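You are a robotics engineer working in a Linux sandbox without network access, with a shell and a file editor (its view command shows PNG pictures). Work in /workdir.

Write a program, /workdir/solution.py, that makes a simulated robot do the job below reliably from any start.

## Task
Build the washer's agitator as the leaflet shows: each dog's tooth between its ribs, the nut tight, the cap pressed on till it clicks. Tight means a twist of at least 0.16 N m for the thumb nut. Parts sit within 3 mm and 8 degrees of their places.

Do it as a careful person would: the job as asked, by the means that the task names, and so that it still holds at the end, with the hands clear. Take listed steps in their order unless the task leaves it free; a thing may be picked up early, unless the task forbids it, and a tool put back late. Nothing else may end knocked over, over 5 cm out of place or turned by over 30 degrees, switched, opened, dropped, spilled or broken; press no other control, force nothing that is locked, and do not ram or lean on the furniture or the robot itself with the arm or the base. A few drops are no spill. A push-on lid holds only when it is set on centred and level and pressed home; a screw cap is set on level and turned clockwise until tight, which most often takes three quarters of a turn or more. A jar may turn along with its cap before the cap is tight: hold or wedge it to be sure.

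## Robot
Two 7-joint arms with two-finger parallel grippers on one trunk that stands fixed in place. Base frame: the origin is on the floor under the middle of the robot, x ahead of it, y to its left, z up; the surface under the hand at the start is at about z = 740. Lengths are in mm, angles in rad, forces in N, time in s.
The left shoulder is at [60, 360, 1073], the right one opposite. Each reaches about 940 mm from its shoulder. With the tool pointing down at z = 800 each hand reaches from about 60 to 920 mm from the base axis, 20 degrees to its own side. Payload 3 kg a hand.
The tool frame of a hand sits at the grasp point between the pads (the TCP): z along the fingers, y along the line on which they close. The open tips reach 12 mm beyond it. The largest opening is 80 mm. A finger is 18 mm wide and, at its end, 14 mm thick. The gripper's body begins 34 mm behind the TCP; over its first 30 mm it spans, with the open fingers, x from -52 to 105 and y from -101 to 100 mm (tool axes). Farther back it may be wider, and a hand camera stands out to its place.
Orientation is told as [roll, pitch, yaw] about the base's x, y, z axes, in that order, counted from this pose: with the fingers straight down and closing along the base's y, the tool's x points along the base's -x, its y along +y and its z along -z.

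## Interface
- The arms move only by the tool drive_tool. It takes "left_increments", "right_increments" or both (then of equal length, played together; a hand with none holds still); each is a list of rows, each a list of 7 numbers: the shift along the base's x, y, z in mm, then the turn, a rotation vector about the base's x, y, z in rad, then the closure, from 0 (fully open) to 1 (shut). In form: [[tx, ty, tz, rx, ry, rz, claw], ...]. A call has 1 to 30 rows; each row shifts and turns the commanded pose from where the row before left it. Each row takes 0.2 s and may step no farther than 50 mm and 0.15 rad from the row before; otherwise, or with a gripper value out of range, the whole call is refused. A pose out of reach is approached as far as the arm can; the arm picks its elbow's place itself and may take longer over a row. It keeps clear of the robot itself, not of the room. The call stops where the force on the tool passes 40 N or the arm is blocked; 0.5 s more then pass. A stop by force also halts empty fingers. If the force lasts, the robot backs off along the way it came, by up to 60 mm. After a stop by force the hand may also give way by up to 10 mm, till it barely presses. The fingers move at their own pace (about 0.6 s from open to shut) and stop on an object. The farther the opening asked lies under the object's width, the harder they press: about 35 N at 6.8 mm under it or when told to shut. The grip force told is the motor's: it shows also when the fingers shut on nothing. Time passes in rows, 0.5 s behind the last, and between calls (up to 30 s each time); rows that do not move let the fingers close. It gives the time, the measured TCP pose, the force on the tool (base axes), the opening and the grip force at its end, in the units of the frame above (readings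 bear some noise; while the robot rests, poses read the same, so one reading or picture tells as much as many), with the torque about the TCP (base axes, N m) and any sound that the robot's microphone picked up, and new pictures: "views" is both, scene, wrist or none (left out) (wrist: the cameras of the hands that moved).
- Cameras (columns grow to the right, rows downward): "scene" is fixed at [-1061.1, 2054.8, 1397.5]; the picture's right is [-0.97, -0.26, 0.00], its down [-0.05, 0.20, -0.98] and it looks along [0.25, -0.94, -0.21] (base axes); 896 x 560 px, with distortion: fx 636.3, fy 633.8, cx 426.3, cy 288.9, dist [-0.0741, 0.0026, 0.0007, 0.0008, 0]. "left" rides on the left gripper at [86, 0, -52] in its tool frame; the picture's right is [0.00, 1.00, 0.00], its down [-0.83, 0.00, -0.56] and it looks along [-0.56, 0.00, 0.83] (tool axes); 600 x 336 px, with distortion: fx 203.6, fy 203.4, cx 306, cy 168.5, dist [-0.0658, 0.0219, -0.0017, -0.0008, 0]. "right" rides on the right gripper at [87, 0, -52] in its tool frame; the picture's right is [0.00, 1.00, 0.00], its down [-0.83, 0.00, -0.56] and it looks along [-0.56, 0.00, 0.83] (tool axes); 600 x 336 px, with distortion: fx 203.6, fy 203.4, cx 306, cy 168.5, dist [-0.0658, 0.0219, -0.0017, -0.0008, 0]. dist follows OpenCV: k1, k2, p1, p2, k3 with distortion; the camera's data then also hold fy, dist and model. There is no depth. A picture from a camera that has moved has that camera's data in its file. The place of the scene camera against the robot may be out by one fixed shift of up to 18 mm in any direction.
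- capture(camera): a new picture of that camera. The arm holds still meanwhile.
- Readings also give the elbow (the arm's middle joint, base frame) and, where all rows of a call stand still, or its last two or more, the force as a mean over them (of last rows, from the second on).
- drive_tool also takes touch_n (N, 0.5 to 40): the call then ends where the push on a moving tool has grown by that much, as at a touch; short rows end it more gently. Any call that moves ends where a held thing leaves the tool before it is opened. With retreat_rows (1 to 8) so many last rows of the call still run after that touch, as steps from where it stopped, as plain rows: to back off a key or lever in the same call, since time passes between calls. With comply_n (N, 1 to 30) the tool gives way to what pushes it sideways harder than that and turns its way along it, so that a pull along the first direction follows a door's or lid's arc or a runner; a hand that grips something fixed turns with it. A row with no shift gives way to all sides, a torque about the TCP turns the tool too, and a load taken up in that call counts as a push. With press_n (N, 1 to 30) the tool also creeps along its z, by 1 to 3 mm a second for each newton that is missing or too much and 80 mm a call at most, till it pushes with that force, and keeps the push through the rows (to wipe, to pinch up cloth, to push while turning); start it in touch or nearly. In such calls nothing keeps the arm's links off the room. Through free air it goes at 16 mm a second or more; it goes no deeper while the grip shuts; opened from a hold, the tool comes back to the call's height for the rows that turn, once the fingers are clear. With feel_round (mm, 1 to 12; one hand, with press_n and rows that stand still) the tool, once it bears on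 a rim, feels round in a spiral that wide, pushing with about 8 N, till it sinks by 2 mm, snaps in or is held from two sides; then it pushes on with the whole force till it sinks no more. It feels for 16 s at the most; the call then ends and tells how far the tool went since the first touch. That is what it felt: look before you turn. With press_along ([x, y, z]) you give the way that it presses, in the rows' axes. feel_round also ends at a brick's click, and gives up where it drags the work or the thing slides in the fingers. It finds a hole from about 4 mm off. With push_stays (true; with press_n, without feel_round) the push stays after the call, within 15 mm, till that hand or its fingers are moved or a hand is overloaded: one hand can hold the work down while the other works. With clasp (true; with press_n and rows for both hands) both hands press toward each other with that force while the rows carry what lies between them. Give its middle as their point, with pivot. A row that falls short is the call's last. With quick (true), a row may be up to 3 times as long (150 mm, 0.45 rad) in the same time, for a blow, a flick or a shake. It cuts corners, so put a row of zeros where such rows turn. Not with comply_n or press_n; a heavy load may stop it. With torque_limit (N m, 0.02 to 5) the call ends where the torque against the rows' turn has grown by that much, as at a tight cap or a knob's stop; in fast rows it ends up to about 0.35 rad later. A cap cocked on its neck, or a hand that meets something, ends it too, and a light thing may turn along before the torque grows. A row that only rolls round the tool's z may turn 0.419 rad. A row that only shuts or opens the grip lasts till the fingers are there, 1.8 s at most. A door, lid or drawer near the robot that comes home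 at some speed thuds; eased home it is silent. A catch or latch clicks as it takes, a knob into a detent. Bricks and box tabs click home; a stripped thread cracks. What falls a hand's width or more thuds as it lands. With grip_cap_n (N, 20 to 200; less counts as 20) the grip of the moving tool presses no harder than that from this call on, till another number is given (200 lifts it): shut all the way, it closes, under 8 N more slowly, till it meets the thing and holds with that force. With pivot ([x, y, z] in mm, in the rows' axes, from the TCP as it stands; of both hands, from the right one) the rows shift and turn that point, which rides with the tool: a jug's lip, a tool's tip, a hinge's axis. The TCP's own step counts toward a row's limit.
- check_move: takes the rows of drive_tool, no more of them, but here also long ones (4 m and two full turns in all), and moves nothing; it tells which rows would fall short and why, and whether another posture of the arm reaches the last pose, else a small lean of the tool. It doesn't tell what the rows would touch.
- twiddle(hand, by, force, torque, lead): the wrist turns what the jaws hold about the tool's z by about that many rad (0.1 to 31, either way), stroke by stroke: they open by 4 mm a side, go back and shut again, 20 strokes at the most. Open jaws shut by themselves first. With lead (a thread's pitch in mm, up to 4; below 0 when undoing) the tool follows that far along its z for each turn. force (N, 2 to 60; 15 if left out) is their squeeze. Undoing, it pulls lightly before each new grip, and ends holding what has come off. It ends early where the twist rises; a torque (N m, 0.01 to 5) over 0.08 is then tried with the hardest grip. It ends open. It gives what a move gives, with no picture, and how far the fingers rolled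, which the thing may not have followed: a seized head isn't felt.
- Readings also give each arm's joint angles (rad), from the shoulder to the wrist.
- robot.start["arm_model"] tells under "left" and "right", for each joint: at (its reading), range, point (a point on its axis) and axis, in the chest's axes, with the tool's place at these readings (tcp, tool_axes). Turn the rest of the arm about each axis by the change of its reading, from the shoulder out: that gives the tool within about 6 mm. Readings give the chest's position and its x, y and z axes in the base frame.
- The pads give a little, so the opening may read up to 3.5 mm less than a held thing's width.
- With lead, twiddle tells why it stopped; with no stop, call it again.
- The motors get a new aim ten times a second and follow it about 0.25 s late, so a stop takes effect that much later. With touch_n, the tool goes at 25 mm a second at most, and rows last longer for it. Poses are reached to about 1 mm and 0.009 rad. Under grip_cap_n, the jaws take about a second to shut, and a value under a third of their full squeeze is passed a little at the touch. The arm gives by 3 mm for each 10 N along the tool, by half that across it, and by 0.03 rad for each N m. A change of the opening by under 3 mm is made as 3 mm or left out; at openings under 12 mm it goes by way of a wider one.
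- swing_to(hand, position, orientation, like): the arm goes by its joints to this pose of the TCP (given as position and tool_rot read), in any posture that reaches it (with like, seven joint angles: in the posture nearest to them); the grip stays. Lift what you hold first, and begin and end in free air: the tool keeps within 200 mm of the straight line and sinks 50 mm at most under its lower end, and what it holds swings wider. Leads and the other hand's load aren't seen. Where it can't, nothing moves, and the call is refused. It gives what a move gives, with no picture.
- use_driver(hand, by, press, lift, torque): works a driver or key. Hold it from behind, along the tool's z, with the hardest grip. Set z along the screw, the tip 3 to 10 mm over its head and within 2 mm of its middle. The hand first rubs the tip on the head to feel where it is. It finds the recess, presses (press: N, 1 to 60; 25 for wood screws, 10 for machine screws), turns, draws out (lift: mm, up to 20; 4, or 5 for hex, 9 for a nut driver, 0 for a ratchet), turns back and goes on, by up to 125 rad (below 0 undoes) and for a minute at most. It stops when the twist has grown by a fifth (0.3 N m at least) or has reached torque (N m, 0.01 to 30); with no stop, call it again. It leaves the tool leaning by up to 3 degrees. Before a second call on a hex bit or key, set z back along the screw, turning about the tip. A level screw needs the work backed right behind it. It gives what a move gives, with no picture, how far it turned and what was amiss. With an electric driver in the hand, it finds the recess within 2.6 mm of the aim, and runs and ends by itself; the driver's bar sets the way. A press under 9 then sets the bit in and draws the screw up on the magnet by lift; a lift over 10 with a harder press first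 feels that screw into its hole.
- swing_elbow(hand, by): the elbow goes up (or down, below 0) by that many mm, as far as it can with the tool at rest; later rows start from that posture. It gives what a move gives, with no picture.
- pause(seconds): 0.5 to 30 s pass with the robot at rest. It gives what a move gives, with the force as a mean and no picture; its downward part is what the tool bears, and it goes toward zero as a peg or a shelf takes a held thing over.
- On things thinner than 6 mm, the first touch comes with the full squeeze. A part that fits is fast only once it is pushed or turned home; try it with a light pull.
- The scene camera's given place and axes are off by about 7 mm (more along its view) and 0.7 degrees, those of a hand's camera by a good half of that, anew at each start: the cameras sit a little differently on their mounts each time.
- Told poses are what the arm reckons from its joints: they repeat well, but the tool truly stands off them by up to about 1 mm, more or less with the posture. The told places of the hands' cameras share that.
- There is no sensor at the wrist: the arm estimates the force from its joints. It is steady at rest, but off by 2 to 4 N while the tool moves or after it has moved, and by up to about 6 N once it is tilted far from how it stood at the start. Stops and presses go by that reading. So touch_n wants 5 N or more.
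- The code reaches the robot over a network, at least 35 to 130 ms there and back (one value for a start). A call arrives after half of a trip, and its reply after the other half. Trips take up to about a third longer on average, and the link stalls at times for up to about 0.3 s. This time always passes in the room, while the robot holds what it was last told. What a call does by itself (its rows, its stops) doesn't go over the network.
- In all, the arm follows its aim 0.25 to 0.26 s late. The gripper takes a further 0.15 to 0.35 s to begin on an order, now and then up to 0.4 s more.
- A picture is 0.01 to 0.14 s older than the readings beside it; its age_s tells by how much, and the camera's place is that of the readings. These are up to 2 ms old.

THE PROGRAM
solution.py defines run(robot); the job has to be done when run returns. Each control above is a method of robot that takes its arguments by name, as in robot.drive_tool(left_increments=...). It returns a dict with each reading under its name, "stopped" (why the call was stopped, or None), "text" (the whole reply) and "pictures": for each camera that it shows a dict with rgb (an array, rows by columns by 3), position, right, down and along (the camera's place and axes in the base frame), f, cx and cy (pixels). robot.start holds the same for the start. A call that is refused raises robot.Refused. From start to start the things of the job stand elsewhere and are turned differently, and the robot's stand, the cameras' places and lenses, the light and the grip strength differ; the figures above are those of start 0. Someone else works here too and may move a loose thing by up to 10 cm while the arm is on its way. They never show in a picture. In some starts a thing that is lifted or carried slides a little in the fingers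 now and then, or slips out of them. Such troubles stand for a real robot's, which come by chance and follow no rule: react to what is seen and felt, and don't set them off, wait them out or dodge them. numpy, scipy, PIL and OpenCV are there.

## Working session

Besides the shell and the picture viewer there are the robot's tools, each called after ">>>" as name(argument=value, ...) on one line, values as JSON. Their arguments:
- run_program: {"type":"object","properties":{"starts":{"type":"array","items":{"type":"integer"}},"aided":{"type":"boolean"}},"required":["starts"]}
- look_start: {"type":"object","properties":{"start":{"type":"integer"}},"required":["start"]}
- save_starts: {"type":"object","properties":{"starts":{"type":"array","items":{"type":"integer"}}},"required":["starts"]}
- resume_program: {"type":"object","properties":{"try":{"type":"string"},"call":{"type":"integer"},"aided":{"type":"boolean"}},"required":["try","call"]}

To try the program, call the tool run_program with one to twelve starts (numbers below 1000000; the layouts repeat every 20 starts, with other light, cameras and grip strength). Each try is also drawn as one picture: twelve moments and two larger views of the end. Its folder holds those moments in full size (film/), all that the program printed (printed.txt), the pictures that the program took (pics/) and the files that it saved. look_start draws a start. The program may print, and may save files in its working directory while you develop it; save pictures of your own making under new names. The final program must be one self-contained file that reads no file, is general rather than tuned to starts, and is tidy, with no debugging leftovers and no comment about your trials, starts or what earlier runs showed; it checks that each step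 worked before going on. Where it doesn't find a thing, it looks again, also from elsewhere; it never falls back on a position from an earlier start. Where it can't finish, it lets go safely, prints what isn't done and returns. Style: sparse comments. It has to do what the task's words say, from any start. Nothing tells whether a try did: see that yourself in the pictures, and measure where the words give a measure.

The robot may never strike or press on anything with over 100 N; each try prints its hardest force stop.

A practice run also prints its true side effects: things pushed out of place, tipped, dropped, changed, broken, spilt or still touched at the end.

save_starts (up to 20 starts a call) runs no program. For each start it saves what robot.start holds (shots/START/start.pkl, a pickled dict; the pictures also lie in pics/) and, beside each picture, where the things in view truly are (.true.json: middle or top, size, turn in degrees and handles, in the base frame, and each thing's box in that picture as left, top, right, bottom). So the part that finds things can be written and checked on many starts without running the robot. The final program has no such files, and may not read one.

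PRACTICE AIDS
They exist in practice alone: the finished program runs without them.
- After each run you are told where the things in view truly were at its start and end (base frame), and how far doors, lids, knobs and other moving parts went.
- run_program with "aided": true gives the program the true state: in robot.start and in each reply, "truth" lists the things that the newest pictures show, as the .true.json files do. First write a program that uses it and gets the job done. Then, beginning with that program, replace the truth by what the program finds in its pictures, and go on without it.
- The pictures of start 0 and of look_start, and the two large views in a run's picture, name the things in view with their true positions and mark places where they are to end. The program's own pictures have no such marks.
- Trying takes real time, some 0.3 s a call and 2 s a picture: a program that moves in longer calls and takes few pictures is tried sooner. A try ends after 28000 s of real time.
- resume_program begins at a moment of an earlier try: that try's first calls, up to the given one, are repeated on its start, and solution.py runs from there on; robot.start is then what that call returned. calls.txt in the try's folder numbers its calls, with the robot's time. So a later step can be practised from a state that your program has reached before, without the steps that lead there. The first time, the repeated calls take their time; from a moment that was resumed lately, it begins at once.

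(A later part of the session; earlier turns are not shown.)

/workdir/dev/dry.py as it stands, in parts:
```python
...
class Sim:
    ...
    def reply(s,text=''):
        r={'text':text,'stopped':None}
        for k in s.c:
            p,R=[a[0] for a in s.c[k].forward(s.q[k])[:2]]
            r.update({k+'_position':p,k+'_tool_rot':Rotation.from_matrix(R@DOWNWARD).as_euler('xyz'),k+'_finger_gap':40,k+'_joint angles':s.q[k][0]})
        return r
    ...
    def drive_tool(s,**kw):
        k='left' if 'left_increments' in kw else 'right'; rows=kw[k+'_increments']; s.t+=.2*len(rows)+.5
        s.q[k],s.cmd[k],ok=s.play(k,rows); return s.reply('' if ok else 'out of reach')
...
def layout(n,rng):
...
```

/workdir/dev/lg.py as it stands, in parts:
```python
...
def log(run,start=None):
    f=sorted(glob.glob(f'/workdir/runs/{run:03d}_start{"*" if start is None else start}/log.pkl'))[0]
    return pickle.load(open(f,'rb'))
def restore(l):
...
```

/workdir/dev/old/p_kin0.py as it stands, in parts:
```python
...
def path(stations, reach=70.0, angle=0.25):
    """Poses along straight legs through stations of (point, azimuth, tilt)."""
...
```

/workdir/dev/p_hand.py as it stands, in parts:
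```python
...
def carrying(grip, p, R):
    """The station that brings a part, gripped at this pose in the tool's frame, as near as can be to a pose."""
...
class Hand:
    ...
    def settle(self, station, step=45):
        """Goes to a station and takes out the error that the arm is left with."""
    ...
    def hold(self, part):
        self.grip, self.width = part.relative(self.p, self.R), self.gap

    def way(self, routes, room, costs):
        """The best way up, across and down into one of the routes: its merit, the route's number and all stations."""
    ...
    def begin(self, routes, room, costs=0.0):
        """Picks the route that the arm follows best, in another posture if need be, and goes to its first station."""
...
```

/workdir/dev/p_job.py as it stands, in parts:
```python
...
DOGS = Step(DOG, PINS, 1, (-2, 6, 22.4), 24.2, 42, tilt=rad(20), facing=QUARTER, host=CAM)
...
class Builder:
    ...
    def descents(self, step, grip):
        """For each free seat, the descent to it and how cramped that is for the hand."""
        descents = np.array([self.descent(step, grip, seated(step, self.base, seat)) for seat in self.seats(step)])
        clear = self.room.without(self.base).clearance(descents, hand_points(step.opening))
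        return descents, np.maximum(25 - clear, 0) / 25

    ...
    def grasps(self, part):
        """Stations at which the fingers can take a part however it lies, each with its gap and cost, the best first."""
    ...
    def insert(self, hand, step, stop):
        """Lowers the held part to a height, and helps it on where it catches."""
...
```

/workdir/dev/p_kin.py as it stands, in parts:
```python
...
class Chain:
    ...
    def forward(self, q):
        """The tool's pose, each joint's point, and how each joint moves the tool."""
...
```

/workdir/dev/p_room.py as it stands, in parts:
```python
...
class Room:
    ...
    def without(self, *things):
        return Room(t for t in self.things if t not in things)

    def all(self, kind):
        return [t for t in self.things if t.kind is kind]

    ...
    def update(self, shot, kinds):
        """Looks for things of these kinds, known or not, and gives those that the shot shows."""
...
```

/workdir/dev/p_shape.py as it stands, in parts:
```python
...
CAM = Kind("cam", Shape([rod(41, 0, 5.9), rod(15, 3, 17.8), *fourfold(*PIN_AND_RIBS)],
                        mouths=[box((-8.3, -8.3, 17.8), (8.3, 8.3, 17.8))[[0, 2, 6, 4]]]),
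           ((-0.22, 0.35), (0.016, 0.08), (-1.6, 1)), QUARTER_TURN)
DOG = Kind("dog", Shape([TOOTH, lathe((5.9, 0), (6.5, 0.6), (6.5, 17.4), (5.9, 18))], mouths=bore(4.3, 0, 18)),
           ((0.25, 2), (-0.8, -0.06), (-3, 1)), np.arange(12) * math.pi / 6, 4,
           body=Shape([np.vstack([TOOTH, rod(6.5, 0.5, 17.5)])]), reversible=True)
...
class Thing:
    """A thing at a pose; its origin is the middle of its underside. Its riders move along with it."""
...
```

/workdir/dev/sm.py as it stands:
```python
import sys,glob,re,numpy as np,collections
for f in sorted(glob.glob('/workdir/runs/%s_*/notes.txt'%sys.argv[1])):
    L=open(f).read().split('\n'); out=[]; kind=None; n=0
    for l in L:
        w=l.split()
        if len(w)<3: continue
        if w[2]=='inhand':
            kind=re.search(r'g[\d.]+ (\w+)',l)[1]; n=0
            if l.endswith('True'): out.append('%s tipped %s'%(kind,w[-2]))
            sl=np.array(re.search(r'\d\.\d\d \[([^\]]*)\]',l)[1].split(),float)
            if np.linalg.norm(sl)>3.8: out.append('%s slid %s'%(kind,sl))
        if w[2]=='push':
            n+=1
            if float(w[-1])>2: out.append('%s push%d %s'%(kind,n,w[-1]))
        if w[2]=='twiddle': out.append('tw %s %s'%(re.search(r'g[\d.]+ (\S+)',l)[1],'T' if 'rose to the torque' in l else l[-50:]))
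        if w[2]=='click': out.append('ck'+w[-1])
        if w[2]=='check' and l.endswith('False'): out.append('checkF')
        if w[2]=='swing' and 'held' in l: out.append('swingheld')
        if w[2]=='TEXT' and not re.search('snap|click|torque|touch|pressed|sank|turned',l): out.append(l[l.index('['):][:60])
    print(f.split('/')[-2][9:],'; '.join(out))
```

View /tmp/a.png

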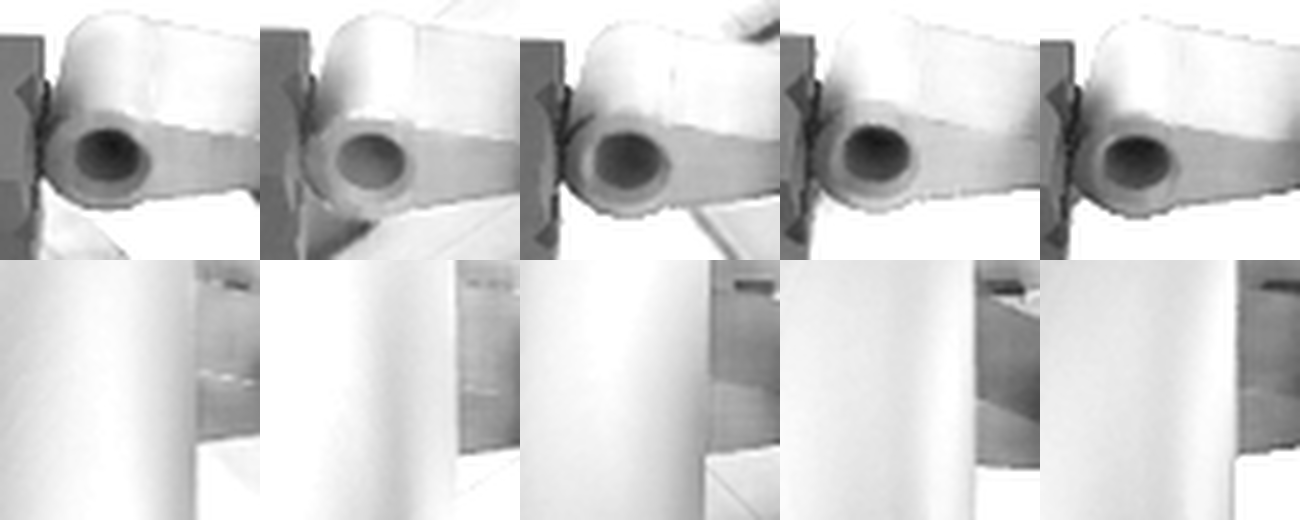

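>>> run_program(starts=[110,111,112,113,114,115,116,117,118,119])

```text
start 110: the program ran to its end; ended at 994 s after 476 calls; force stops 0; side effects: none; picture: runs/036_start110/film.png
truly, at the start (base frame, mm): agitator base middle [407.0, -18.0, 841.0], turned -106.0 degrees; thrust ring middle [559.0, 250.0, 748.0], turned -92.0 degrees; ratchet cam middle [552.0, 355.0, 753.0], turned -92.0 degrees; ratchet dog middle [387.0, 346.0, 753.0], turned -82.0 degrees; ratchet dog middle [385.0, 268.0, 753.0], turned -107.0 degrees; ratchet dog middle [457.0, 342.0, 753.0], turned -100.0 degrees; ratchet dog middle [455.0, 270.0, 753.0], turned -72.0 degrees; spiral auger middle [518.0, -303.0, 796.0], turned -91.0 degrees; bronze bearing middle [384.0, -226.0, 748.0], turned -91.0 degrees; thumb nut middle [358.0, -293.0, 751.0], turned -91.0 degrees; agitator cap middle [387.0, -370.0, 767.0], turned -91.0 degrees; blue ratchet tray middle [476.0, 312.0, 746.0], turned -92.0 degrees; blue auger tray middle [458.0, -303.0, 746.0], turned -91.0 degrees; agitator leaflet middle [787.0, -77.0, 873.0], turned -98.0 degrees
truly, at the end (base frame, mm): agitator base middle [405.0, -18.0, 841.0], turned -106.0 degrees; spiral auger middle [406.0, -18.0, 868.0], turned -77.0 degrees; agitator cap middle [406.0, -18.0, 935.0], turned -77.0 degrees
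#43 dog has slipped out of the fingers; #51 dog has slipped out of the fingers; cpu 125

start 111: the program ran to its end; ended at 746 s after 350 calls; force stops 0; side effects: none; picture: runs/036_start111/film.png
truly, at the start (base frame, mm): agitator base middle [585.0, 84.0, 841.0], turned -8.0 degrees; thrust ring middle [645.0, 355.0, 748.0], turned -90.0 degrees; ratchet cam middle [634.0, 459.0, 753.0], turned -90.0 degrees; ratchet dog middle [470.0, 444.0, 753.0], turned -80.0 degrees; ratchet dog middle [471.0, 367.0, 753.0], turned -105.0 degrees; ratchet dog middle [540.0, 443.0, 753.0], turned -98.0 degrees; ratchet dog middle [540.0, 371.0, 753.0], turned -70.0 degrees; spiral auger middle [625.0, -181.0, 796.0], turned -90.0 degrees; bronze bearing middle [490.0, -104.0, 748.0], turned -90.0 degrees; thumb nut middle [465.0, -171.0, 751.0], turned -90.0 degrees; agitator cap middle [494.0, -248.0, 767.0], turned -90.0 degrees; blue auger tray middle [565.0, -180.0, 746.0], turned -90.0 degrees; blue ratchet tray middle [559.0, 414.0, 746.0], turned -90.0 degrees; agitator leaflet middle [864.0, 214.0, 873.0], turned -92.0 degrees
truly, at the end (base frame, mm): agitator base middle [585.0, 85.0, 841.0], turned -8.0 degrees; ratchet cam middle [585.0, 84.0, 837.0], turned -98.0 degrees; ratchet dog middle [562.0, 104.0, 843.0], turned 128.0 degrees; ratchet dog middle [565.0, 62.0, 843.0], turned -140.0 degrees; ratchet dog middle [605.0, 108.0, 843.0], turned 35.0 degrees; ratchet dog middle [608.0, 65.0, 843.0], turned -51.0 degrees; spiral auger middle [585.0, 85.0, 868.0], turned -99.0 degrees; bronze bearing middle [585.0, 85.0, 924.0], turned -99.0 degrees; thumb nut middle [585.0, 85.0, 936.0], turned -89.0 degrees; agitator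 cap middle [585.0, 85.0, 935.0], turned -99.0 degrees
#37 dog is not where it was; cpu 94

start 112: the program ran to its end; ended at 657 s after 305 calls; force stops 0; side effects: none; picture: runs/036_start112/film.png
truly, at the start (base frame, mm): agitator base middle [461.0, -67.0, 841.0], turned -102.0 degrees; thrust ring middle [528.0, 160.0, 748.0], turned -97.0 degrees; ratchet cam middle [530.0, 265.0, 753.0], turned -97.0 degrees; ratchet dog middle [366.0, 271.0, 753.0], turned -87.0 degrees; ratchet dog middle [356.0, 194.0, 753.0], turned -112.0 degrees; ratchet dog middle [435.0, 261.0, 753.0], turned -105.0 degrees; ratchet dog middle [426.0, 189.0, 753.0], turned -77.0 degrees; spiral auger middle [526.0, -386.0, 796.0], turned -85.0 degrees; bronze bearing middle [385.0, -324.0, 748.0], turned -85.0 degrees; thumb nut middle [366.0, -393.0, 751.0], turned -85.0 degrees; agitator cap middle [403.0, -466.0, 767.0], turned -85.0 degrees; blue auger tray middle [467.0, -392.0, 746.0], turned -85.0 degrees; blue ratchet tray middle [450.0, 229.0, 746.0], turned -97.0 degrees; agitator leaflet middle [764.0, 56.0, 873.0], turned -99.0 degrees
truly, at the end (base frame, mm): agitator base middle [462.0, -67.0, 841.0], turned -102.0 degrees; ratchet cam middle [462.0, -67.0, 837.0], turned 170.0 degrees; ratchet dog middle [441.0, -89.0, 843.0], turned -144.0 degrees; ratchet dog middle [440.0, -46.0, 843.0], turned 125.0 degrees; ratchet dog middle [483.0, -45.0, 843.0], turned 36.0 degrees; ratchet dog middle [484.0, -88.0, 843.0], turned -55.0 degrees; spiral auger middle [462.0, -66.0, 868.0], turned -95.0 degrees; bronze bearing middle [462.0, -67.0, 924.0], turned -96.0 degrees; agitator cap middle [462.0, -66.0, 935.0], turned -66.0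 degrees
cpu 74

start 113: the program ran to its end; ended at 631 s after 298 calls; force stops 0; side effects: none; picture: runs/036_start113/film.png
truly, at the start (base frame, mm): agitator base middle [449.0, -56.0, 841.0], turned 110.0 degrees; thrust ring middle [519.0, 180.0, 748.0], turned -95.0 degrees; ratchet cam middle [519.0, 286.0, 753.0], turned -95.0 degrees; ratchet dog middle [354.0, 287.0, 753.0], turned -85.0 degrees; ratchet dog middle [346.0, 210.0, 753.0], turned -110.0 degrees; ratchet dog middle [423.0, 279.0, 753.0], turned -103.0 degrees; ratchet dog middle [416.0, 207.0, 753.0], turned -75.0 degrees; spiral auger middle [522.0, -368.0, 796.0], turned -96.0 degrees; bronze bearing middle [396.0, -279.0, 748.0], turned -96.0 degrees; thumb nut middle [364.0, -343.0, 751.0], turned -96.0 degrees; agitator cap middle [385.0, -421.0, 767.0], turned -96.0 degrees; blue ratchet tray middle [440.0, 248.0, 746.0], turned -95.0 degrees; blue auger tray middle [462.0, -361.0, 746.0], turned -96.0 degrees; agitator leaflet middle [793.0, -86.0, 873.0], turned -95.0 degrees
truly, at the end (base frame, mm): agitator base middle [449.0, -56.0, 841.0], turned 110.0 degrees; ratchet cam middle [449.0, -56.0, 837.0], turned -162.0 degrees; ratchet dog middle [441.0, -85.0, 843.0], turned -117.0 degrees; ratchet dog middle [420.0, -47.0, 843.0], turned 154.0 degrees; ratchet dog middle [478.0, -64.0, 843.0], turned -26.0 degrees; ratchet dog middle [458.0, -26.0, 843.0], turned 63.0 degrees; spiral auger middle [450.0, -56.0, 868.0], turned -107.0 degrees; bronze bearing middle [449.0, -56.0, 924.0], turned -113.0 degrees; thumb nut middle [449.0, -56.0, 936.0], turned -106.0 degrees; agitator cap middle [450.0, -56.0, 935.0], turned -106.0 degrees
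cpu 70

start 114: the program ran to its end; ended at 651 s after 304 calls; force stops 0; side effects: none; picture: runs/036_start114/film.png
truly, at the start (base frame, mm): agitator base middle [469.0, -60.0, 841.0], turned 93.0 degrees; thrust ring middle [628.0, 191.0, 748.0], turned -93.0 degrees; ratchet cam middle [623.0, 296.0, 753.0], turned -93.0 degrees; ratchet dog middle [459.0, 290.0, 753.0], turned -83.0 degrees; ratchet dog middle [455.0, 213.0, 753.0], turned -108.0 degrees; ratchet dog middle [529.0, 285.0, 753.0], turned -101.0 degrees; ratchet dog middle [525.0, 213.0, 753.0], turned -73.0 degrees; spiral auger middle [618.0, -321.0, 796.0], turned -83.0 degrees; bronze bearing middle [475.0, -264.0, 748.0], turned -83.0 degrees; thumb nut middle [459.0, -333.0, 751.0], turned -83.0 degrees; agitator cap middle [498.0, -405.0, 767.0], turned -83.0 degrees; blue ratchet tray middle [546.0, 255.0, 746.0], turned -93.0 degrees; blue auger tray middle [559.0, -329.0, 746.0], turned -83.0 degrees; agitator leaflet middle [882.0, -10.0, 873.0], turned -81.0 degrees
truly, at the end (base frame, mm): agitator base middle [469.0, -60.0, 841.0], turned 93.0 degrees; ratchet cam middle [469.0, -60.0, 837.0], turned -89.0 degrees; ratchet dog middle [444.0, -43.0, 843.0], turned 136.0 degrees; ratchet dog middle [452.0, -85.0, 843.0], turned -134.0 degrees; ratchet dog middle [486.0, -34.0, 843.0], turned 46.0 degrees; ratchet dog middle [494.0, -76.0, 843.0], turned -43.0 degrees; spiral auger middle [469.0, -59.0, 868.0], turned -75.0 degrees; bronze bearing middle [469.0, -59.0, 924.0], turned -80.0 degrees; thumb nut middle [469.0, -60.0, 936.0], turned -78.0 degrees; agitator cap middle [469.0, -59.0, 935.0], turned -80.0 degrees
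cpu 73

start 115: the program ran to its end; ended at 739 s after 409 calls; force stops 0; side effects: agit dog on the floor; picture: runs/036_start115/film.png
truly, at the start (base frame, mm): agitator base middle [383.0, -115.0, 841.0], turned -10.0 degrees; thrust ring middle [548.0, 131.0, 748.0], turned -85.0 degrees; ratchet cam middle [529.0, 235.0, 753.0], turned -85.0 degrees; ratchet dog middle [366.0, 207.0, 753.0], turned -75.0 degrees; ratchet dog middle [373.0, 129.0, 753.0], turned -100.0 degrees; ratchet dog middle [436.0, 211.0, 753.0], turned -93.0 degrees; ratchet dog middle [442.0, 139.0, 753.0], turned -65.0 degrees; spiral auger middle [517.0, -419.0, 796.0], turned -80.0 degrees; bronze bearing middle [371.0, -368.0, 748.0], turned -80.0 degrees; thumb nut middle [358.0, -438.0, 751.0], turned -80.0 degrees; agitator cap middle [401.0, -508.0, 767.0], turned -80.0 degrees; blue auger tray middle [458.0, -429.0, 746.0], turned -80.0 degrees; blue ratchet tray middle [458.0, 183.0, 746.0], turned -85.0 degrees; agitator leaflet middle [773.0, -191.0, 873.0], turned -89.0 degrees
truly, at the end (base frame, mm): agitator base middle [383.0, -115.0, 841.0], turned -10.0 degrees; ratchet cam middle [384.0, -116.0, 837.0], turned -100.0 degrees; ratchet dog middle [366.0, 207.0, 753.0], turned -75.0 degrees; ratchet dog middle [431.0, 19.0, 5.0], turned -148.0 degrees; ratchet dog middle [362.0, -95.0, 843.0], turned 129.0 degrees; ratchet dog middle [442.0, 139.0, 753.0], turned -65.0 degrees; spiral auger middle [517.0, -419.0, 796.0], turned -80.0 degrees; bronze bearing middle [371.0, -368.0, 748.0], turned -80.0 degrees; thumb nut middle [358.0, -438.0, 751.0], turned -80.0 degrees; agitator cap middle [401.0, -508.0, 767.0], turned -80.0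 degrees
truly, parts that move: brown carton right wall turns from 90 (shut) to 0 (open) degrees: 2 at the start, 2 to 2 on the way, 2 at the end; brown carton right bottom flap turns from 90 (shut) to 0 (open) degrees: -0 at the start, -0 to -0 on the way, -0 at the end; brown carton right top flap turns from 90 (shut) to 0 (open) degrees: -0 at the start, -0 to -0 on the way, -0 at the end; brown carton back top flap turns from 90 (shut) to 0 (open) degrees: 0 at the start, 0 to 0 on the way, 0 at the end; brown carton back wall turns from 90 (shut) to 0 (open) degrees: 178 at the start, 178 to 178 on the way, 178 at the end
#15 thrust ring is not where it was; #41 dog has slipped out of the fingers; Stopped: the dog is not found. Not done: dog, auger, bearing, thumb nut, cap.
cpu 125

start 116: the program ran to its end; ended at 635 s after 301 calls; force stops 0; side effects: none; picture: runs/036_start116/film.png
truly, at the start (base frame, mm): agitator base middle [388.0, 42.0, 841.0], turned -41.0 degrees; thrust ring middle [524.0, 281.0, 748.0], turned -93.0 degrees; ratchet cam middle [520.0, 386.0, 753.0], turned -93.0 degrees; ratchet dog middle [356.0, 382.0, 753.0], turned -83.0 degrees; ratchet dog middle [351.0, 305.0, 753.0], turned -108.0 degrees; ratchet dog middle [425.0, 376.0, 753.0], turned -101.0 degrees; ratchet dog middle [421.0, 304.0, 753.0], turned -73.0 degrees; spiral auger middle [518.0, -298.0, 796.0], turned -99.0 degrees; agitator cap middle [378.0, -344.0, 767.0], turned -99.0 degrees; blue ratchet tray middle [443.0, 346.0, 746.0], turned -93.0 degrees; agitator leaflet middle [768.0, 10.0, 873.0], turned -85.0 degrees; blue auger tray middle [459.0, -288.0, 746.0], turned -99.0 degrees
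truly, at the end (base frame, mm): agitator base middle [388.0, 42.0, 841.0], turned -41.0 degrees; ratchet cam middle [388.0, 42.0, 837.0], turned -129.0 degrees; ratchet dog middle [359.0, 33.0, 843.0], turned -174.0 degrees; ratchet dog middle [397.0, 12.0, 843.0], turned -85.0 degrees; ratchet dog middle [379.0, 71.0, 843.0], turned 95.0 degrees; ratchet dog middle [417.0, 51.0, 843.0], turned 6.0 degrees; spiral auger middle [388.0, 41.0, 868.0], turned -110.0 degrees; agitator cap middle [388.0, 41.0, 935.0], turned -111.0 degrees
cpu 68

start 117: the program ran to its end; ended at 651 s after 321 calls; force stops 0; side effects: none; picture: runs/036_start117/film.png
truly, at the start (base frame, mm): agitator base middle [542.0, -21.0, 841.0], turned 160.0 degrees; thrust ring middle [651.0, 205.0, 748.0], turned -88.0 degrees; ratchet cam middle [637.0, 309.0, 753.0], turned -88.0 degrees; ratchet dog middle [473.0, 289.0, 753.0], turned -78.0 degrees; ratchet dog middle [476.0, 211.0, 753.0], turned -103.0 degrees; ratchet dog middle [543.0, 290.0, 753.0], turned -96.0 degrees; ratchet dog middle [546.0, 218.0, 753.0], turned -68.0 degrees; spiral auger middle [630.0, -308.0, 796.0], turned -91.0 degrees; bronze bearing middle [496.0, -231.0, 748.0], turned -91.0 degrees; thumb nut middle [470.0, -297.0, 751.0], turned -91.0 degrees; agitator cap middle [499.0, -374.0, 767.0], turned -91.0 degrees; blue ratchet tray middle [563.0, 261.0, 746.0], turned -88.0 degrees; blue auger tray middle [570.0, -307.0, 746.0], turned -91.0 degrees; agitator leaflet middle [887.0, -69.0, 873.0], turned -90.0 degrees
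truly, at the end (base frame, mm): agitator base middle [543.0, -21.0, 841.0], turned 159.0 degrees; ratchet cam middle [543.0, -21.0, 837.0], turned -111.0 degrees; ratchet dog middle [526.0, 5.0, 843.0], turned 114.0 degrees; ratchet dog middle [568.0, -3.0, 843.0], turned 24.0 degrees; ratchet dog middle [561.0, -46.0, 843.0], turned -66.0 degrees; ratchet dog middle [518.0, -38.0, 843.0], turned -155.0 degrees; spiral auger middle [543.0, -21.0, 868.0], turned -81.0 degrees; bronze bearing middle [543.0, -21.0, 924.0], turned -81.0 degrees; agitator cap middle [543.0, -21.0, 935.0], turned -82.0 degrees
cpu 71

start 118: the program ran to its end; ended at 634 s after 302 calls; force stops 0; side effects: none; picture: runs/036_start118/film.png
truly, at the start (base frame, mm): agitator base middle [460.0, -20.0, 841.0], turned 167.0 degrees; thrust ring middle [553.0, 267.0, 748.0], turned -81.0 degrees; ratchet cam middle [527.0, 369.0, 753.0], turned -81.0 degrees; ratchet dog middle [367.0, 330.0, 753.0], turned -71.0 degrees; ratchet dog middle [379.0, 253.0, 753.0], turned -96.0 degrees; ratchet dog middle [436.0, 339.0, 753.0], turned -89.0 degrees; ratchet dog middle [447.0, 267.0, 753.0], turned -61.0 degrees; spiral auger middle [534.0, -305.0, 796.0], turned -92.0 degrees; bronze bearing middle [403.0, -225.0, 748.0], turned -92.0 degrees; thumb nut middle [375.0, -291.0, 751.0], turned -92.0 degrees; agitator cap middle [402.0, -368.0, 767.0], turned -92.0 degrees; blue ratchet tray middle [459.0, 313.0, 746.0], turned -81.0 degrees; blue auger tray middle [474.0, -303.0, 746.0], turned -92.0 degrees; agitator leaflet middle [766.0, 50.0, 873.0], turned -86.0 degrees
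truly, at the end (base frame, mm): agitator base middle [460.0, -20.0, 841.0], turned 167.0 degrees; ratchet cam middle [460.0, -20.0, 837.0], turned -103.0 degrees; ratchet dog middle [438.0, -41.0, 843.0], turned -145.0 degrees; ratchet dog middle [439.0, 2.0, 843.0], turned 122.0 degrees; ratchet dog middle [480.0, -43.0, 843.0], turned -59.0 degrees; ratchet dog middle [481.0, 1.0, 843.0], turned 33.0 degrees; spiral auger middle [460.0, -20.0, 868.0], turned -108.0 degrees; bronze bearing middle [460.0, -20.0, 924.0], turned -105.0 degrees; thumb nut middle [460.0, -20.0, 936.0], turned -96.0 degrees; agitator cap middle [460.0, -20.0, 935.0], turned -106.0 degrees
cpu 70

start 119: the program ran to its end; ended at 613 s after 290 calls; force stops 0; side effects: none; picture: runs/036_start119/film.png
truly, at the start (base frame, mm): agitator base middle [449.0, -34.0, 841.0], turned -172.0 degrees; thrust ring middle [582.0, 244.0, 748.0], turned -100.0 degrees; ratchet cam middle [590.0, 349.0, 753.0], turned -100.0 degrees; ratchet dog middle [426.0, 363.0, 753.0], turned -90.0 degrees; ratchet dog middle [412.0, 287.0, 753.0], turned -115.0 degrees; ratchet dog middle [494.0, 349.0, 753.0], turned -108.0 degrees; ratchet dog middle [482.0, 278.0, 753.0], turned -80.0 degrees; spiral auger middle [568.0, -335.0, 796.0], turned -95.0 degrees; bronze bearing middle [440.0, -249.0, 748.0], turned -95.0 degrees; thumb nut middle [409.0, -314.0, 751.0], turned -95.0 degrees; agitator cap middle [433.0, -392.0, 767.0], turned -95.0 degrees; blue ratchet tray middle [508.0, 317.0, 746.0], turned -100.0 degrees; blue auger tray middle [508.0, -330.0, 746.0], turned -95.0 degrees; agitator leaflet middle [844.0, -33.0, 873.0], turned -94.0 degrees
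truly, at the end (base frame, mm): agitator base middle [449.0, -34.0, 841.0], turned -172.0 degrees; ratchet cam middle [449.0, -34.0, 837.0], turned -84.0 degrees; ratchet dog middle [435.0, -61.0, 843.0], turned -129.0 degrees; ratchet dog middle [464.0, -7.0, 843.0], turned 52.0 degrees; ratchet dog middle [476.0, -48.0, 843.0], turned -38.0 degrees; ratchet dog middle [422.0, -20.0, 843.0], turned 141.0 degrees; spiral auger middle [450.0, -34.0, 868.0], turned -87.0 degrees; bronze bearing middle [449.0, -34.0, 924.0], turned -87.0 degrees; thumb nut middle [449.0, -34.0, 936.0], turned -87.0 degrees; agitator cap middle [450.0, -34.0, 935.0], turned -87.0 degrees
cpu 69
```

```bash
cd /workdir; for s in 036_start110 036_start115 035_start108; do echo == $s; grep -B7 -A1 "slipped out" runs/$s/notes.txt | grep -v "hunt" | cut -c1-220; done; echo; grep "inhand" runs/036_start110/notes.txt runs/036_start115/notes.txt | cut -d: -f2 | cut -c1-130; grep -E "examine|rescue|put_down" runs/036_start110/notes.txt | cut -c1-130; grep -l "left the tool" runs/*/notes.txt
```

```text
== 036_start110
286 #38 aim l[427.8   1.6 983.5] az29 g24.1 cam  [-0.1 -1.8] 1.00
294 #39 aim l[427.9   0.1 871. ] az30 g24.1 cam  [ 0.5 -0.1] -0.27
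298 #39 push l[428.6   0.  856. ] az30 g24.1 -0.33
304 #41 check dog  cam  [-0.4 -0.1  0.7] 1.63 0.23 0.74 [None, True] True
311 #41 swing left 
319 #43 pregrasp l[455.2 271.6 787.8] az-70 g42.2 dog 
326 #43 TEXT ['heard: thud', 'stopped in row 16 (left hand): the held thing left the tool; the commanded pose is now the measured one']
326 #43 UPSET the dog has slipped out of the fingers
386 #51 examine [436.8 146.3 746.1] dog  [-0.3 -1.  -0. ]
386 #51 grasps 35
399 #51 rescue [439.2 141.4 754.6] [135.4 -24. ] 24.20 0.39 0.38
407 #51 down l[439.5 141.2 755.1] az-225 g35.9 0.51
412 #51 UPSET the dog has slipped out of the fingers
413 #51 TEXT ['heard: thud']
== 036_start115
293 #37 push l[361.5 -96.9 865.8] az-232 g24.2 8.86
294 #37 push l[361.9 -96.6 865.3] az-232 g24.2 8.36
296 #37 push l[362.1 -96.7 855.6] az-232 g24.2 -1.34
302 #39 check dog  cam  [-0.1  0.2  0.2] -0.70 0.91 0.73 [None, True] True
313 #39 swing left 
326 #41 pregrasp l[372.4 129.3 788.1] az-97 g42.1 dog 
333 #41 TEXT ['heard: thud, thud', 'stopped in row 12 (left hand): the held thing left the tool; the commanded pose is now the measured one']
333 #41 UPSET the dog has slipped out of the fingers
334 #41 TEXT ['heard: thud, thud, thud']
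== 035_start108
276 #38 aim l[497.   64.2 984.7] az50 g24.4 cam  [-0.2 -1.9] -0.00
283 #39 aim l[496.6  61.9 872.3] az50 g24.4 cam  [-0.2  0.2] 0.19
287 #39 push l[497.   61.9 857. ] az50 g24.4 -0.09
293 #41 check dog  cam  [-0.2 -0.  -0. ] 0.81 0.74 0.82 [None, True] True
300 #41 swing left 
312 #43 pregrasp l[467.4 280.7 788. ] az-75 g42.3 dog 
321 #43 TEXT ['heard: thud', 'stopped in row 21 (left hand): the held thing left the tool; the commanded pose is now the measured one']
321 #43 UPSET the dog has slipped out of the fingers
330 #43 swing left 

125 #16 inhand l[407.7 -16.9 977.8] az74 g46.6 ring  0.85 [-0.2 -0.  -0.1] tipped ring  0.01 -1.40 False
160 #21 inhand l[427.1  51.  987.3] az75 g28.5 cam  0.68 [ 0.4 -0.   1.5] tipped cam  -0.00 -0.35 False
200 #26 inhand l[425.7 -37.8 984.5] az-61 g24.1 dog  0.65 [1.4 1.5 2.3] tipped dog  0.07 2.21 False
250 #32 inhand l[386.5 -36.  984.1] az-151 g24.1 dog  0.70 [1.  1.4 2.1] tipped dog  -0.00 1.67 False
286 #38 inhand l[427.8   1.6 983.5] az29 g24.1 dog  0.61 [ 0.6 -0.7  1. ] tipped dog  0.04 2.19 False
592 #70 inhand l[389.7   2.2 984. ] az120 g24.1 dog  0.69 [-0.4  1.3  0.8] tipped dog  0.04 1.68 False
701 #86 inhand r[ 336.7  -32.6 1062.7] az194 g54.4 auger  0.65 [ 0.3 -0.3 -0.2] tipped auger  -0.00 -0.03 False
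745 #91 inhand r[404.2 -17.  975.2] az133 g30.7 bearing  0.69 [-0.1  0.8  0.1] tipped bearing  -0.03 2.24 False
782 #96 inhand r[403.6 -17.9 976.5] az164 g30.3 nut  0.72 [-0.5  0.5  0.5] tipped nut  0.02 1.20 False
975 #100 inhand r[403.3 -18.4 992.9] az404 g55.9 cap  0.82 [0.2 0.6 0.1] tipped cap  0.03 -1.00 False
208 #26 inhand l[ 384.2 -116.9  976.4] az20 g46.0 ring  0.84 [ 0.6 -0.4  0.4] tipped ring  0.00 -1.05 False
244 #31 inhand l[ 454.5 -129.9  983.4] az-10 g28.6 cam  0.73 [ 0.4 -0.6  1.2] tipped cam  -0.00 0.03 False
280 #36 inhand l[361.7 -96.3 983.5] az-235 g24.2 dog  0.72 [0.6 1.7 0.7] tipped dog  0.05 1.86 False
386 #51 examine [436.8 146.3 746.1] dog  [-0.3 -1.  -0. ]
399 #51 rescue [439.2 141.4 754.6] [135.4 -24. ] 24.20 0.39 0.38
469 #59 examine [433.8 244.6 750.3] dog  [-0.2  1.  -0.1]
481 #59 rescue [433.2 243.  760.1] [-75.4  40. ] 24.20 0.39 0.30
505 #60 put_down l[425.7 302.5 759.7] az-150 g23.3 -32.00 -0.40
559 #67 examine [424.5 301.3 752.4] dog  [-0.  0.  1.]
675 #83 examine [ 513.8 -302.5  769.9] auger  [-0.  0.  1.]
runs/022_start2/notes.txt
runs/022_start3/notes.txt
runs/025_start8/notes.txt
runs/029_start28/notes.txt
runs/035_start108/notes.txt
runs/036_start110/notes.txt
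runs/036_start115/notes.txt
```

```bash
cd /workdir; for s in 022_start2 022_start3 025_start8 029_start28; do echo == $s; grep -B3 -A1 "left the tool" runs/$s/notes.txt | grep -v "hunt" | cut -c1-200; grep -c DROP runs/$s/notes.txt; done; grep -l "slipped" runs/*/printed.txt runs/*/notes.txt | cut -d/ -f2 | sort -u | tr '\n' ' '; echo; ls runs | grep -c start
```

```text
== 022_start2
392 #64 after r[517.6  75.8 983.7] az102 g66.0 True 0.62
402 #66 pregrasp r[ 432.4 -170.5  779.6] az90 g48.0 bearing err[0.5 0.3 0.  0. ]
406 #67 gripped r[ 432.5 -170.5  757.4] az90 g31.0 bearing err[-0.2  0.2  1.3  0. ] 0.75 1.35
408 #67 TEXT ['heard: thud', 'stopped in row 6 (right hand): the held thing left the tool; the commanded pose is now the measured one']
408 #67 UPSET the right hand did not get through: stopped in row 6 (right hand): the held thing left the tool; the commanded pose is now the measured one
408 #67 LOST time_s: 408.3
--
chest position: [-0.1, -0.1, 1073.1]
chest axes: [[1.0, -0.0001, 0.0], [0.0001, 1.0, 0.0], [0.0, 0.0, 1.0]]
heard: thud
stopped in row 6 (right hand): the held thing left the tool; the commanded pose is now the measured one
0
== 022_start3
126 #20 after l[601.6  10.1 985.3] az88 g58.9 True 0.82
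142 #22 pregrasp l[651.4 335.1 788.6] az-90 g47.8 cam err[-0.8  0.3  0.   0.2]
145 #23 gripped l[651.8 334.8 766.2] az-90 g28.8 cam err[-0.7  0.1  1.3  0.2] 0.86 1.31
149 #23 TEXT ['stopped in row 15 (left hand): the held thing left the tool; the commanded pose is now the measured one']
149 #23 UPSET the left hand did not get through: stopped in row 15 (left hand): the held thing left the tool; the commanded pose is now the measured one
149 #23 LOST time_s: 148.8
--
left joints allow a turn about the tool's z of: [2.443, -3.142]
chest position: [0.2, -0.1, 1073.1]
chest axes: [[1.0, -0.0001, 0.0], [0.0001, 1.0, 0.0001], [0.0, -0.0001, 1.0]]
stopped in row 15 (left hand): the held thing left the tool; the commanded pose is now the measured one
0
== 025_start8
314 #49 swing left 
329 #51 pregrasp l[466.9 280.4 788.9] az-75 g42.3 dog err[-0.6  0.   0.   1.1]
332 #52 gripped l[467.2 280.  766.5] az-75 g24.4 dog err[0.1 1.5 3.5 0.5] 3.49
337 #52 TEXT ['heard: thud', 'stopped in row 21 (left hand): the held thing left the tool; the commanded pose is now the measured one']
337 #52 UPSET the dog has slipped out of the fingers
0
== 029_start28
307 #46 push l[469.2  11.5 856.5] az-128 g24.1 -0.37
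313 #48 check dog err[1.1 0.4 1.9 0.8] cam err[1.1 0.1 1.3 0. ] [-0.3 -0.1  0.5] 0.71 0.67 0.74 [None, True] True
322 #50 pregrasp l[467.7 279.2 788.6] az-74 g42.2 dog err[ 0.6 -1.2  0.   1.7]
328 #50 TEXT ['heard: thud', 'stopped in row 16 (left hand): the held thing left the tool; the commanded pose is now the measured one']
328 #50 UPSET the dog has slipped out of the fingers
0
025_start8 027_start0 027_start12 027_start14 027_start17 027_start4 029_start28 031_start1 031_start13 031_start19 031_start2 031_start3 031_start5 033_start1 033_start18 033_start2 033_start3 034_start11 034_start15 034_start22 034_start6 035_start108 036_start110 036_start115 
116
```

```bash
cd /workdir/dev; export OMP_NUM_THREADS=1 OPENBLAS_NUM_THREADS=1; cat > t39.py <<'E'
from dry import *
for run,st,i,row in ((35,108,43,21),(29,28,50,16),(36,110,43,16),(36,115,41,12),(35,108,37,0)):
    L=log(run,st); l=L[i]
    if row==0: l=L[i]
    sim=Sim(); sim.q['left']=np.array([l['q']]); sim.cmd['left']=[a[0] for a in sim.c['left'].forward(sim.q['left'])[:2]]; sim.start.update(sim.reply())
    b=Builder(sim); b.room=restore(l)[1]; h=b.hands[0]
    part=min(b.room.all(DOG),key=lambda d:np.linalg.norm(d.p-l['tcp'])); h.settle(carrying(DOGS.grip,part.p,part.R)); b.room=b.room.without(part); h.closure=1; h.hold(part); h.width=24
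    D,cr=b.descents(DOGS,h.grip); m,k,way=h.way(D,b.room,cr-cr.min())
    rows=h.rows(way[:3],45); print(st,'slip row',row,'of',len(rows),'az',np.degrees(way[:3,3]).round(),'z',way[:3,2].round(),'merit',round(m,2))
    last=sim.q['left'][0]
    for n,r in enumerate(rows):
        sim.drive_tool(left_increments=[[*r,1]]); q=sim.q['left'][0]
        if row and n+1 in (1,5,6,row-3,row-1,row): print('   ',n+1,sim.cmd['left'][0].round(),q.round(2).tolist(),((q-last)*5).round(2).tolist())
        last=q
E
python t39.py
```

```text
108 slip row 21 of 24 az [ -75. -220. -220.] z [984. 984. 984.] merit 0.25
    1 [468. 281. 810.] [2.19, -0.67, -1.98, 2.45, -1.16, 1.05, -0.18] [-0.5, 0.5, 0.67, 0.2, 0.59, 0.08, -0.36]
    5 [468. 281. 984.] [1.62, -0.55, -1.24, 2.43, -0.8, 1.31, -0.44] [-0.57, -0.21, 0.81, -0.18, 0.21, 0.57, -0.16]
    6 [467. 269. 984.] [1.64, -0.56, -1.23, 2.45, -0.84, 1.3, -0.52] [0.11, -0.07, 0.05, 0.07, -0.2, -0.06, -0.38]
    18 [461. 124. 984.] [1.9, -0.77, -1.29, 2.54, -1.27, 1.02, -1.6] [0.14, -0.11, -0.1, -0.01, -0.13, -0.14, -0.53]
    20 [460. 100. 984.] [1.96, -0.82, -1.33, 2.53, -1.3, 0.97, -1.83] [0.16, -0.12, -0.12, -0.04, -0.08, -0.12, -0.58]
    21 [460.  88. 984.] [2.0, -0.84, -1.36, 2.52, -1.32, 0.95, -1.95] [0.17, -0.13, -0.12, -0.06, -0.06, -0.11, -0.6]
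28 slip row 16 of 21 az [-73.  50.  50.] z [984. 984. 984.] merit 0.26
    1 [468. 279. 810.] [0.53, 0.26, -0.26, 2.52, -0.42, 0.59, -0.63] [0.01, -0.67, -0.0, 0.14, 0.05, 0.52, -0.16]
    5 [468. 279. 984.] [0.55, -0.17, -0.24, 2.47, -0.37, 1.07, -0.74] [0.02, -0.43, 0.04, -0.19, 0.05, 0.6, -0.13]
    6 [470. 265. 984.] [0.55, -0.13, -0.23, 2.43, -0.32, 1.11, -0.63] [0.03, 0.19, 0.07, -0.23, 0.29, 0.2, 0.56]
    13 [482. 170. 984.] [0.58, 0.05, -0.19, 2.2, 0.07, 1.24, 0.16] [0.02, 0.08, 0.01, -0.1, 0.27, -0.0, 0.57]
    15 [486. 143. 984.] [0.59, 0.08, -0.18, 2.17, 0.18, 1.22, 0.39] [0.03, 0.05, 0.01, -0.05, 0.25, -0.08, 0.58]
    16 [488. 130. 984.] [0.6, 0.08, -0.18, 2.17, 0.23, 1.19, 0.5] [0.03, 0.04, 0.02, -0.03, 0.24, -0.11, 0.58]
110 slip row 16 of 27 az [ -70. -245. -245.] z [984. 984. 984.] merit 0.25
    1 [455. 271. 810.] [2.11, -0.86, -1.87, 2.45, -1.26, 1.22, -0.03] [-0.44, 0.36, 0.65, 0.18, 0.52, 0.15, -0.26]
    5 [455. 271. 984.] [1.74, -0.77, -1.29, 2.42, -0.91, 1.48, -0.22] [-0.35, -0.04, 0.65, -0.17, 0.33, 0.45, -0.19]
    6 [452. 259. 984.] [1.76, -0.78, -1.27, 2.44, -0.95, 1.48, -0.31] [0.11, -0.07, 0.08, 0.09, -0.19, -0.02, -0.41]
    13 [431. 174. 984.] [1.89, -0.9, -1.21, 2.57, -1.21, 1.39, -0.93] [0.09, -0.1, 0.01, 0.08, -0.19, -0.1, -0.48]
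    15 [425. 149. 984.] [1.93, -0.95, -1.21, 2.59, -1.28, 1.34, -1.13] [0.09, -0.1, -0.01, 0.06, -0.17, -0.12, -0.51]
    16 [422. 137. 984.] [1.95, -0.97, -1.22, 2.6, -1.32, 1.32, -1.24] [0.09, -0.11, -0.03, 0.05, -0.16, -0.13, -0.52]
115 slip row 12 of 12 az [ -97. -146. -146.] z [984. 984. 984.] merit 0.27
    1 [373. 129. 810.] [0.84, 0.21, -0.14, 2.6, -0.5, 0.58, -0.54] [-0.07, -0.71, 0.11, 0.17, 0.23, 0.53, -0.3]
    5 [373. 129. 984.] [0.86, -0.24, -0.11, 2.56, -0.36, 1.06, -0.73] [0.03, -0.44, 0.03, -0.19, 0.12, 0.62, -0.18]
    6 [372.  91. 984.] [0.9, -0.18, -0.08, 2.5, -0.36, 1.05, -0.78] [0.21, 0.31, 0.16, -0.3, -0.0, -0.08, -0.24]
    9 [367. -24. 984.] [0.99, 0.02, 0.0, 2.28, -0.39, 1.01, -0.95] [0.13, 0.34, 0.12, -0.39, -0.06, -0.05, -0.31]
    11 [ 364. -101.  984.] [1.03, 0.16, 0.05, 2.1, -0.42, 1.0, -1.09] [0.09, 0.36, 0.11, -0.45, -0.08, -0.03, -0.37]
    12 [ 363. -139.  984.] [1.05, 0.23, 0.07, 2.01, -0.44, 1.0, -1.17] [0.08, 0.37, 0.1, -0.48, -0.09, -0.02, -0.39]
108 slip row 0 of 26 az [-110.   50.   50.] z [984. 984. 984.] merit 0.25
```

```bash
cd /workdir; awk '$2>308 && $2<324' runs/035_start108/calls.txt; cp solution.py /tmp/keep.py; cat > solution.py <<'E'
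import numpy as np
def run(robot):
    rows=[[0,0,43.5,0,0,0,1.]]*5+[[-0.45,-12.1,0,0,0,-0.133,1.]]*19
    def show(k,r):
        t=[t for t in r.get('truth') or [] if 'dog' in t['name']]
        p=np.array(r['left_position']); t=sorted(t,key=lambda t:np.linalg.norm(p-t['centre']))[:1]
        print(k,r['time_s'],p.round(),'gap',r['left_finger_gap'],r['left_grip_force'],[( (np.array(a['centre'])-p).round(),round(a['yaw']-np.degrees(r['left_tool_rot'][2])),a['tilt']) for a in t],r['stopped'] and r['stopped'][:60])
    show(-1,robot.start)
    for k in range(0,24,3):
        r=robot.drive_tool(left_increments=rows[k:k+3],views='wrist'); show(k+3,r)
        if r['stopped']: break
E
```

```text
193 308.6 s drive_tool
194 309.4 s drive_tool
195 310.5 s drive_tool
196 311.5 s drive_tool
197 312.5 s drive_tool
198 314.2 s drive_tool
199 315.9 s drive_tool
200 316.1 s check_move
201 320.8 s drive_tool
202 322.1 s drive_tool
203 322.5 s check_move
204 323.8 s check_move
```

>>> resume_program(try="035_start108", call=200, aided=true)

```text
start 108: the program ran to its end; ended at 325 s after 7 calls; force stops 0; side effects: none; picture: runs/037_start108/film.png
truly, at the start (base frame, mm): agitator base middle [483.0, 38.0, 841.0], turned -85.0 degrees; thrust ring middle [570.0, 250.0, 748.0], turned -96.0 degrees; ratchet cam middle [571.0, 356.0, 753.0], turned -96.0 degrees; ratchet dog middle [406.0, 359.0, 753.0], turned -86.0 degrees; ratchet dog middle [398.0, 281.0, 753.0], turned -111.0 degrees; ratchet dog middle [475.0, 350.0, 753.0], turned -104.0 degrees; ratchet dog middle [468.0, 278.0, 753.0], turned -76.0 degrees; spiral auger middle [573.0, -254.0, 796.0], turned -89.0 degrees; agitator cap middle [443.0, -323.0, 767.0], turned -89.0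 degrees; blue ratchet tray middle [491.0, 319.0, 746.0], turned -96.0 degrees; agitator leaflet middle [818.0, -76.0, 873.0], turned -80.0 degrees; blue auger tray middle [513.0, -254.0, 746.0], turned -89.0 degrees
truly, at the end (base frame, mm): agitator base middle [483.0, 38.0, 841.0], turned -85.0 degrees; ratchet cam middle [483.0, 38.0, 837.0], turned -86.0 degrees; ratchet dog middle [468.0, 11.0, 843.0], turned -130.0 degrees; ratchet dog middle [499.0, 64.0, 843.0], turned 49.0 degrees; ratchet dog middle [509.0, 22.0, 843.0], turned -40.0 degrees; ratchet dog middle [425.0, 172.0, 750.0], turned 134.0 degrees; spiral auger middle [573.0, -254.0, 796.0], turned -89.0 degrees; bronze bearing middle [437.0, -180.0, 748.0], turned -89.0 degrees; thumb nut middle [413.0, -247.0, 751.0], turned -89.0 degrees; agitator cap middle [443.0, -323.0, 767.0], turned -89.0 degrees; blue ratchet tray middle [491.0, 319.0, 746.0], turned -96.0 degrees; agitator leaflet middle [818.0, -76.0, 873.0], turned -80.0 degrees; blue auger tray middle [513.0, -254.0, 746.0], turned -89.0 degrees
-1 316.1 [468. 281. 766.] gap 24.4 25.8 [(array([  0.,  -3., -13.]), -1, 0)] None
3 317.3 [467. 281. 897.] gap 24.4 25.9 [(array([  1.,  -3., -13.]), -1, 0)] None
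6 318.6 [467. 269. 984.] gap 24.4 25.9 [(array([  1.,  -3., -13.]), -1, 0)] None
9 319.8 [466. 232. 984.] gap 24.4 26.5 [(array([ -1.,  -2., -13.]), -1, 0)] None
12 321.1 [465. 196. 984.] gap 24.4 25.7 [(array([ -2.,  -2., -13.]), -1, 0)] None
15 322.4 [463. 160. 984.] gap 24.4 26.2 [(array([ -2.,  -1., -14.]), -2, 2)] None
18 323.6 [462. 124. 984.] gap 24.4 25.6 [(array([ -3.,   0., -14.]), -2, 2)] None
21 324.5 [461. 102. 984.] gap 0.0 20.0 [(array([  38.,  -38., -141.]), -123, 0)] stopped in row 2 (left hand): the held thing left the tool;
```

```bash
cd /workdir; cp /tmp/keep.py solution.py; head -8 runs/036_start115/notes.txt | cut -c1-260; echo; grep -n "surveyed\|hunt\|examine" runs/036_start110/notes.txt | cut -c1-260; echo; grep -A4 "not where" runs/036_start111/notes.txt | cut -c1-230; python dev/sm.py 036 | sed 's/tw [^;]*None; //g' | cut -c1-250
```

```text
33 #5 swing left 
85 #13 surveyed tray[459. 185.] tray[ 459. -429.] base[ 383. -116.] cam[529. 236.] cap[ 402. -509.] ring[548. 132.] bear[ 372. -368.] dog[430. 213.] leaf[ 679. -192.] auge[ 518. -419.] nut[ 359. -439.] dog[367. 132.] dog[437. 138.] dog[361. 203.]
123 #15 UPSET the thrust ring is not where it was
152 #19 hunt [547.3 130.1 740. ] tray[458. 182.] tray[ 460. -433.] base[ 382. -118.] cam[529. 234.] cap[ 402. -509.] bear[ 372. -368.] dog[430. 211.] leaf[ 679. -192.] auge[ 518. -419.] nut[ 359. -439.] dog[366. 129.] dog[436. 136.] dog[359. 205.]
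180 #23 examine [495.2 137.8 744. ] ring  [ 0. -0.  1.]
201 #25 pregrasp l[497.  128.8 781.3] az29 g66.0 ring 
208 #26 inhand l[ 384.2 -116.9  976.4] az20 g46.0 ring  0.84 [ 0.6 -0.4  0.4] tipped ring  0.00 -1.05 False
208 #26 aim l[ 384.2 -116.9  976.4] az20 g46.0 base  [0.3 1.4] -0.01

1:80 #13 surveyed tray[475. 314.] tray[ 457. -304.] base[404. -17.] cam[550. 357.] cap[ 386. -369.] ring[557. 251.] nut[ 357. -292.] bear[ 382. -226.] dog[379. 347.] dog[377. 272.] dog[449. 345.] dog[448. 268.] leaf[692. -63.]
38:358 #47 hunt [419.2 147.5 740. ] tray[476. 314.] tray[ 460. -304.] base[406. -18.] cap[ 386. -369.] nut[ 359. -293.] bear[ 384. -225.] leaf[692. -63.]
39:386 #51 examine [436.8 146.3 746.1] dog  [-0.3 -1.  -0. ]
45:444 #55 hunt [445.4 143.7 740. ] tray[475. 314.] tray[ 461. -304.] base[406. -18.] cap[ 386. -369.] nut[ 359. -293.] bear[ 385. -225.] leaf[692. -63.]
46:469 #59 examine [433.8 244.6 750.3] dog  [-0.2  1.  -0.1]
51:527 #63 hunt [425.7 296.2 740. ] tray[476. 313.] tray[ 461. -304.] base[406. -18.] cap[ 389. -365.] nut[ 359. -293.] bear[ 385. -225.] leaf[692. -63.]
53:559 #67 examine [424.5 301.3 752.4] dog  [-0.  0.  1.]
60:634 #76 hunt [476.1 312.8 740. ] tray[476. 313.] tray[ 461. -304.] base[406. -19.] cap[ 389. -365.] nut[ 359. -293.] bear[ 385. -225.] leaf[692. -63.]
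61:653 #79 hunt [ 460.6 -303.9  740. ] tray[476. 313.] tray[ 457. -302.] base[404. -16.] cap[ 386. -369.] nut[ 358. -292.] bear[ 383. -226.] leaf[692. -63.]
62:675 #83 examine [ 513.8 -302.5  769.9] auger  [-0.  0.  1.]

273 #37 UPSET the dog is not where it was
295 #41 hunt [534.3 443.2 740. ] tray[560. 414.] base[584.  84.] tray[ 566. -181.] leaf[769. 218.] auge[ 626. -180.] nut[ 466. -170.] bear[ 491. -104.] dog[464. 442.]
330 #45 examine [451.9 400.3 752.4] dog  [-0. -0.  1.]
348 #47 pregrasp l[454.2 401.6 787.9] az-93 g42.2 dog 
358 #48 inhand l[603.4 106.2 983.6] az37 g24.1 dog  0.67 [ 0.6 -0.   0.4] tipped dog  0.00 1.72 False
110 dog push1 11.34; dog push2 10.94; dog push3 9.74; ['heard: thud', 'stopped in row 16 (left hand): the held thi; ['heard: thud']; bearing push1 4.37; nut push1 3.88; tw -2.12 T; ck1
111 ring push1 4.09; dog tipped 2.72; dog push1 6.72; dog push1 7.47; auger push1 9.66; nut push1 4.13; tw -0.77 T; cap tipped -4.33; ck1
112 tw -0.75 T; ck1
113 tw 1.54 T; ck1
114 cam push1 11.93; dog tipped 2.29; bearing push1 4.73; bearing push2 4.53; nut push1 3.82; tw 0.12 T; cap tipped -3.63; ck1
115 dog push1 8.86; dog push2 8.36; ['heard: thud, thud', 'stopped in row 12 (left hand): the he; ['heard: thud, thud, thud']; checkF; checkF; checkF
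116 dog tipped 2.64; tw 0.72 T; cap tipped -2.56
117 bearing push1 2.74; tw -1.79 T; cap tipped -2.97; ck1
118 dog tipped 2.28; tw -0.90 T; ck1
119 dog tipped -5.75; dog slid [-0.8 -1.5 -3.4]; tw -0.04 T; cap tipped -1.97; ck1
```

```bash
cd /workdir/dev; export OMP_NUM_THREADS=1 OPENBLAS_NUM_THREADS=1; cat > /tmp/e.py <<'E'
import sys,traceback; sys.path.insert(0,'/workdir/dev')
from dry import *
sim=Sim(); b=Builder(sim); b.room=layout(3,np.random.default_rng(0)); h=b.hands[0]
for name,f in dict(upward=lambda: h.begin([[[500,200,800,0,3.0]]],b.room), far=lambda: h.begin([[[1500,200,800,0,0]]],b.room),
   nograsp=lambda: b.grasps(Thing(CAM,[500,200,762],np.diag([1,-1,-1.]))), empty=lambda: h.begin([],b.room)).items():
    try: print(name,'->',np.shape(f()))
    except Upset as u: print(name,'Upset',u)
    except Exception: print(name,traceback.format_exc()[-300:])
h.perches=h.perches+[2000,0,0]
try: h.begin([[[1500,200,800,0,0]]],b.room)
except Upset as u: print('noperch Upset',u)
except Exception: print('noperch',traceback.format_exc()[-300:])
E
python /tmp/e.py
```

```text
upward Upset the left arm finds no way
far Upset the left arm finds no way
nograsp -> (0, 7)
empty Upset there is no room for the left hand
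noperch en
    return umr_maximum(a, axis, None, out, keepdims, initial, where)
ValueError: zero-size array to reduction operation maximum which has no identity
```

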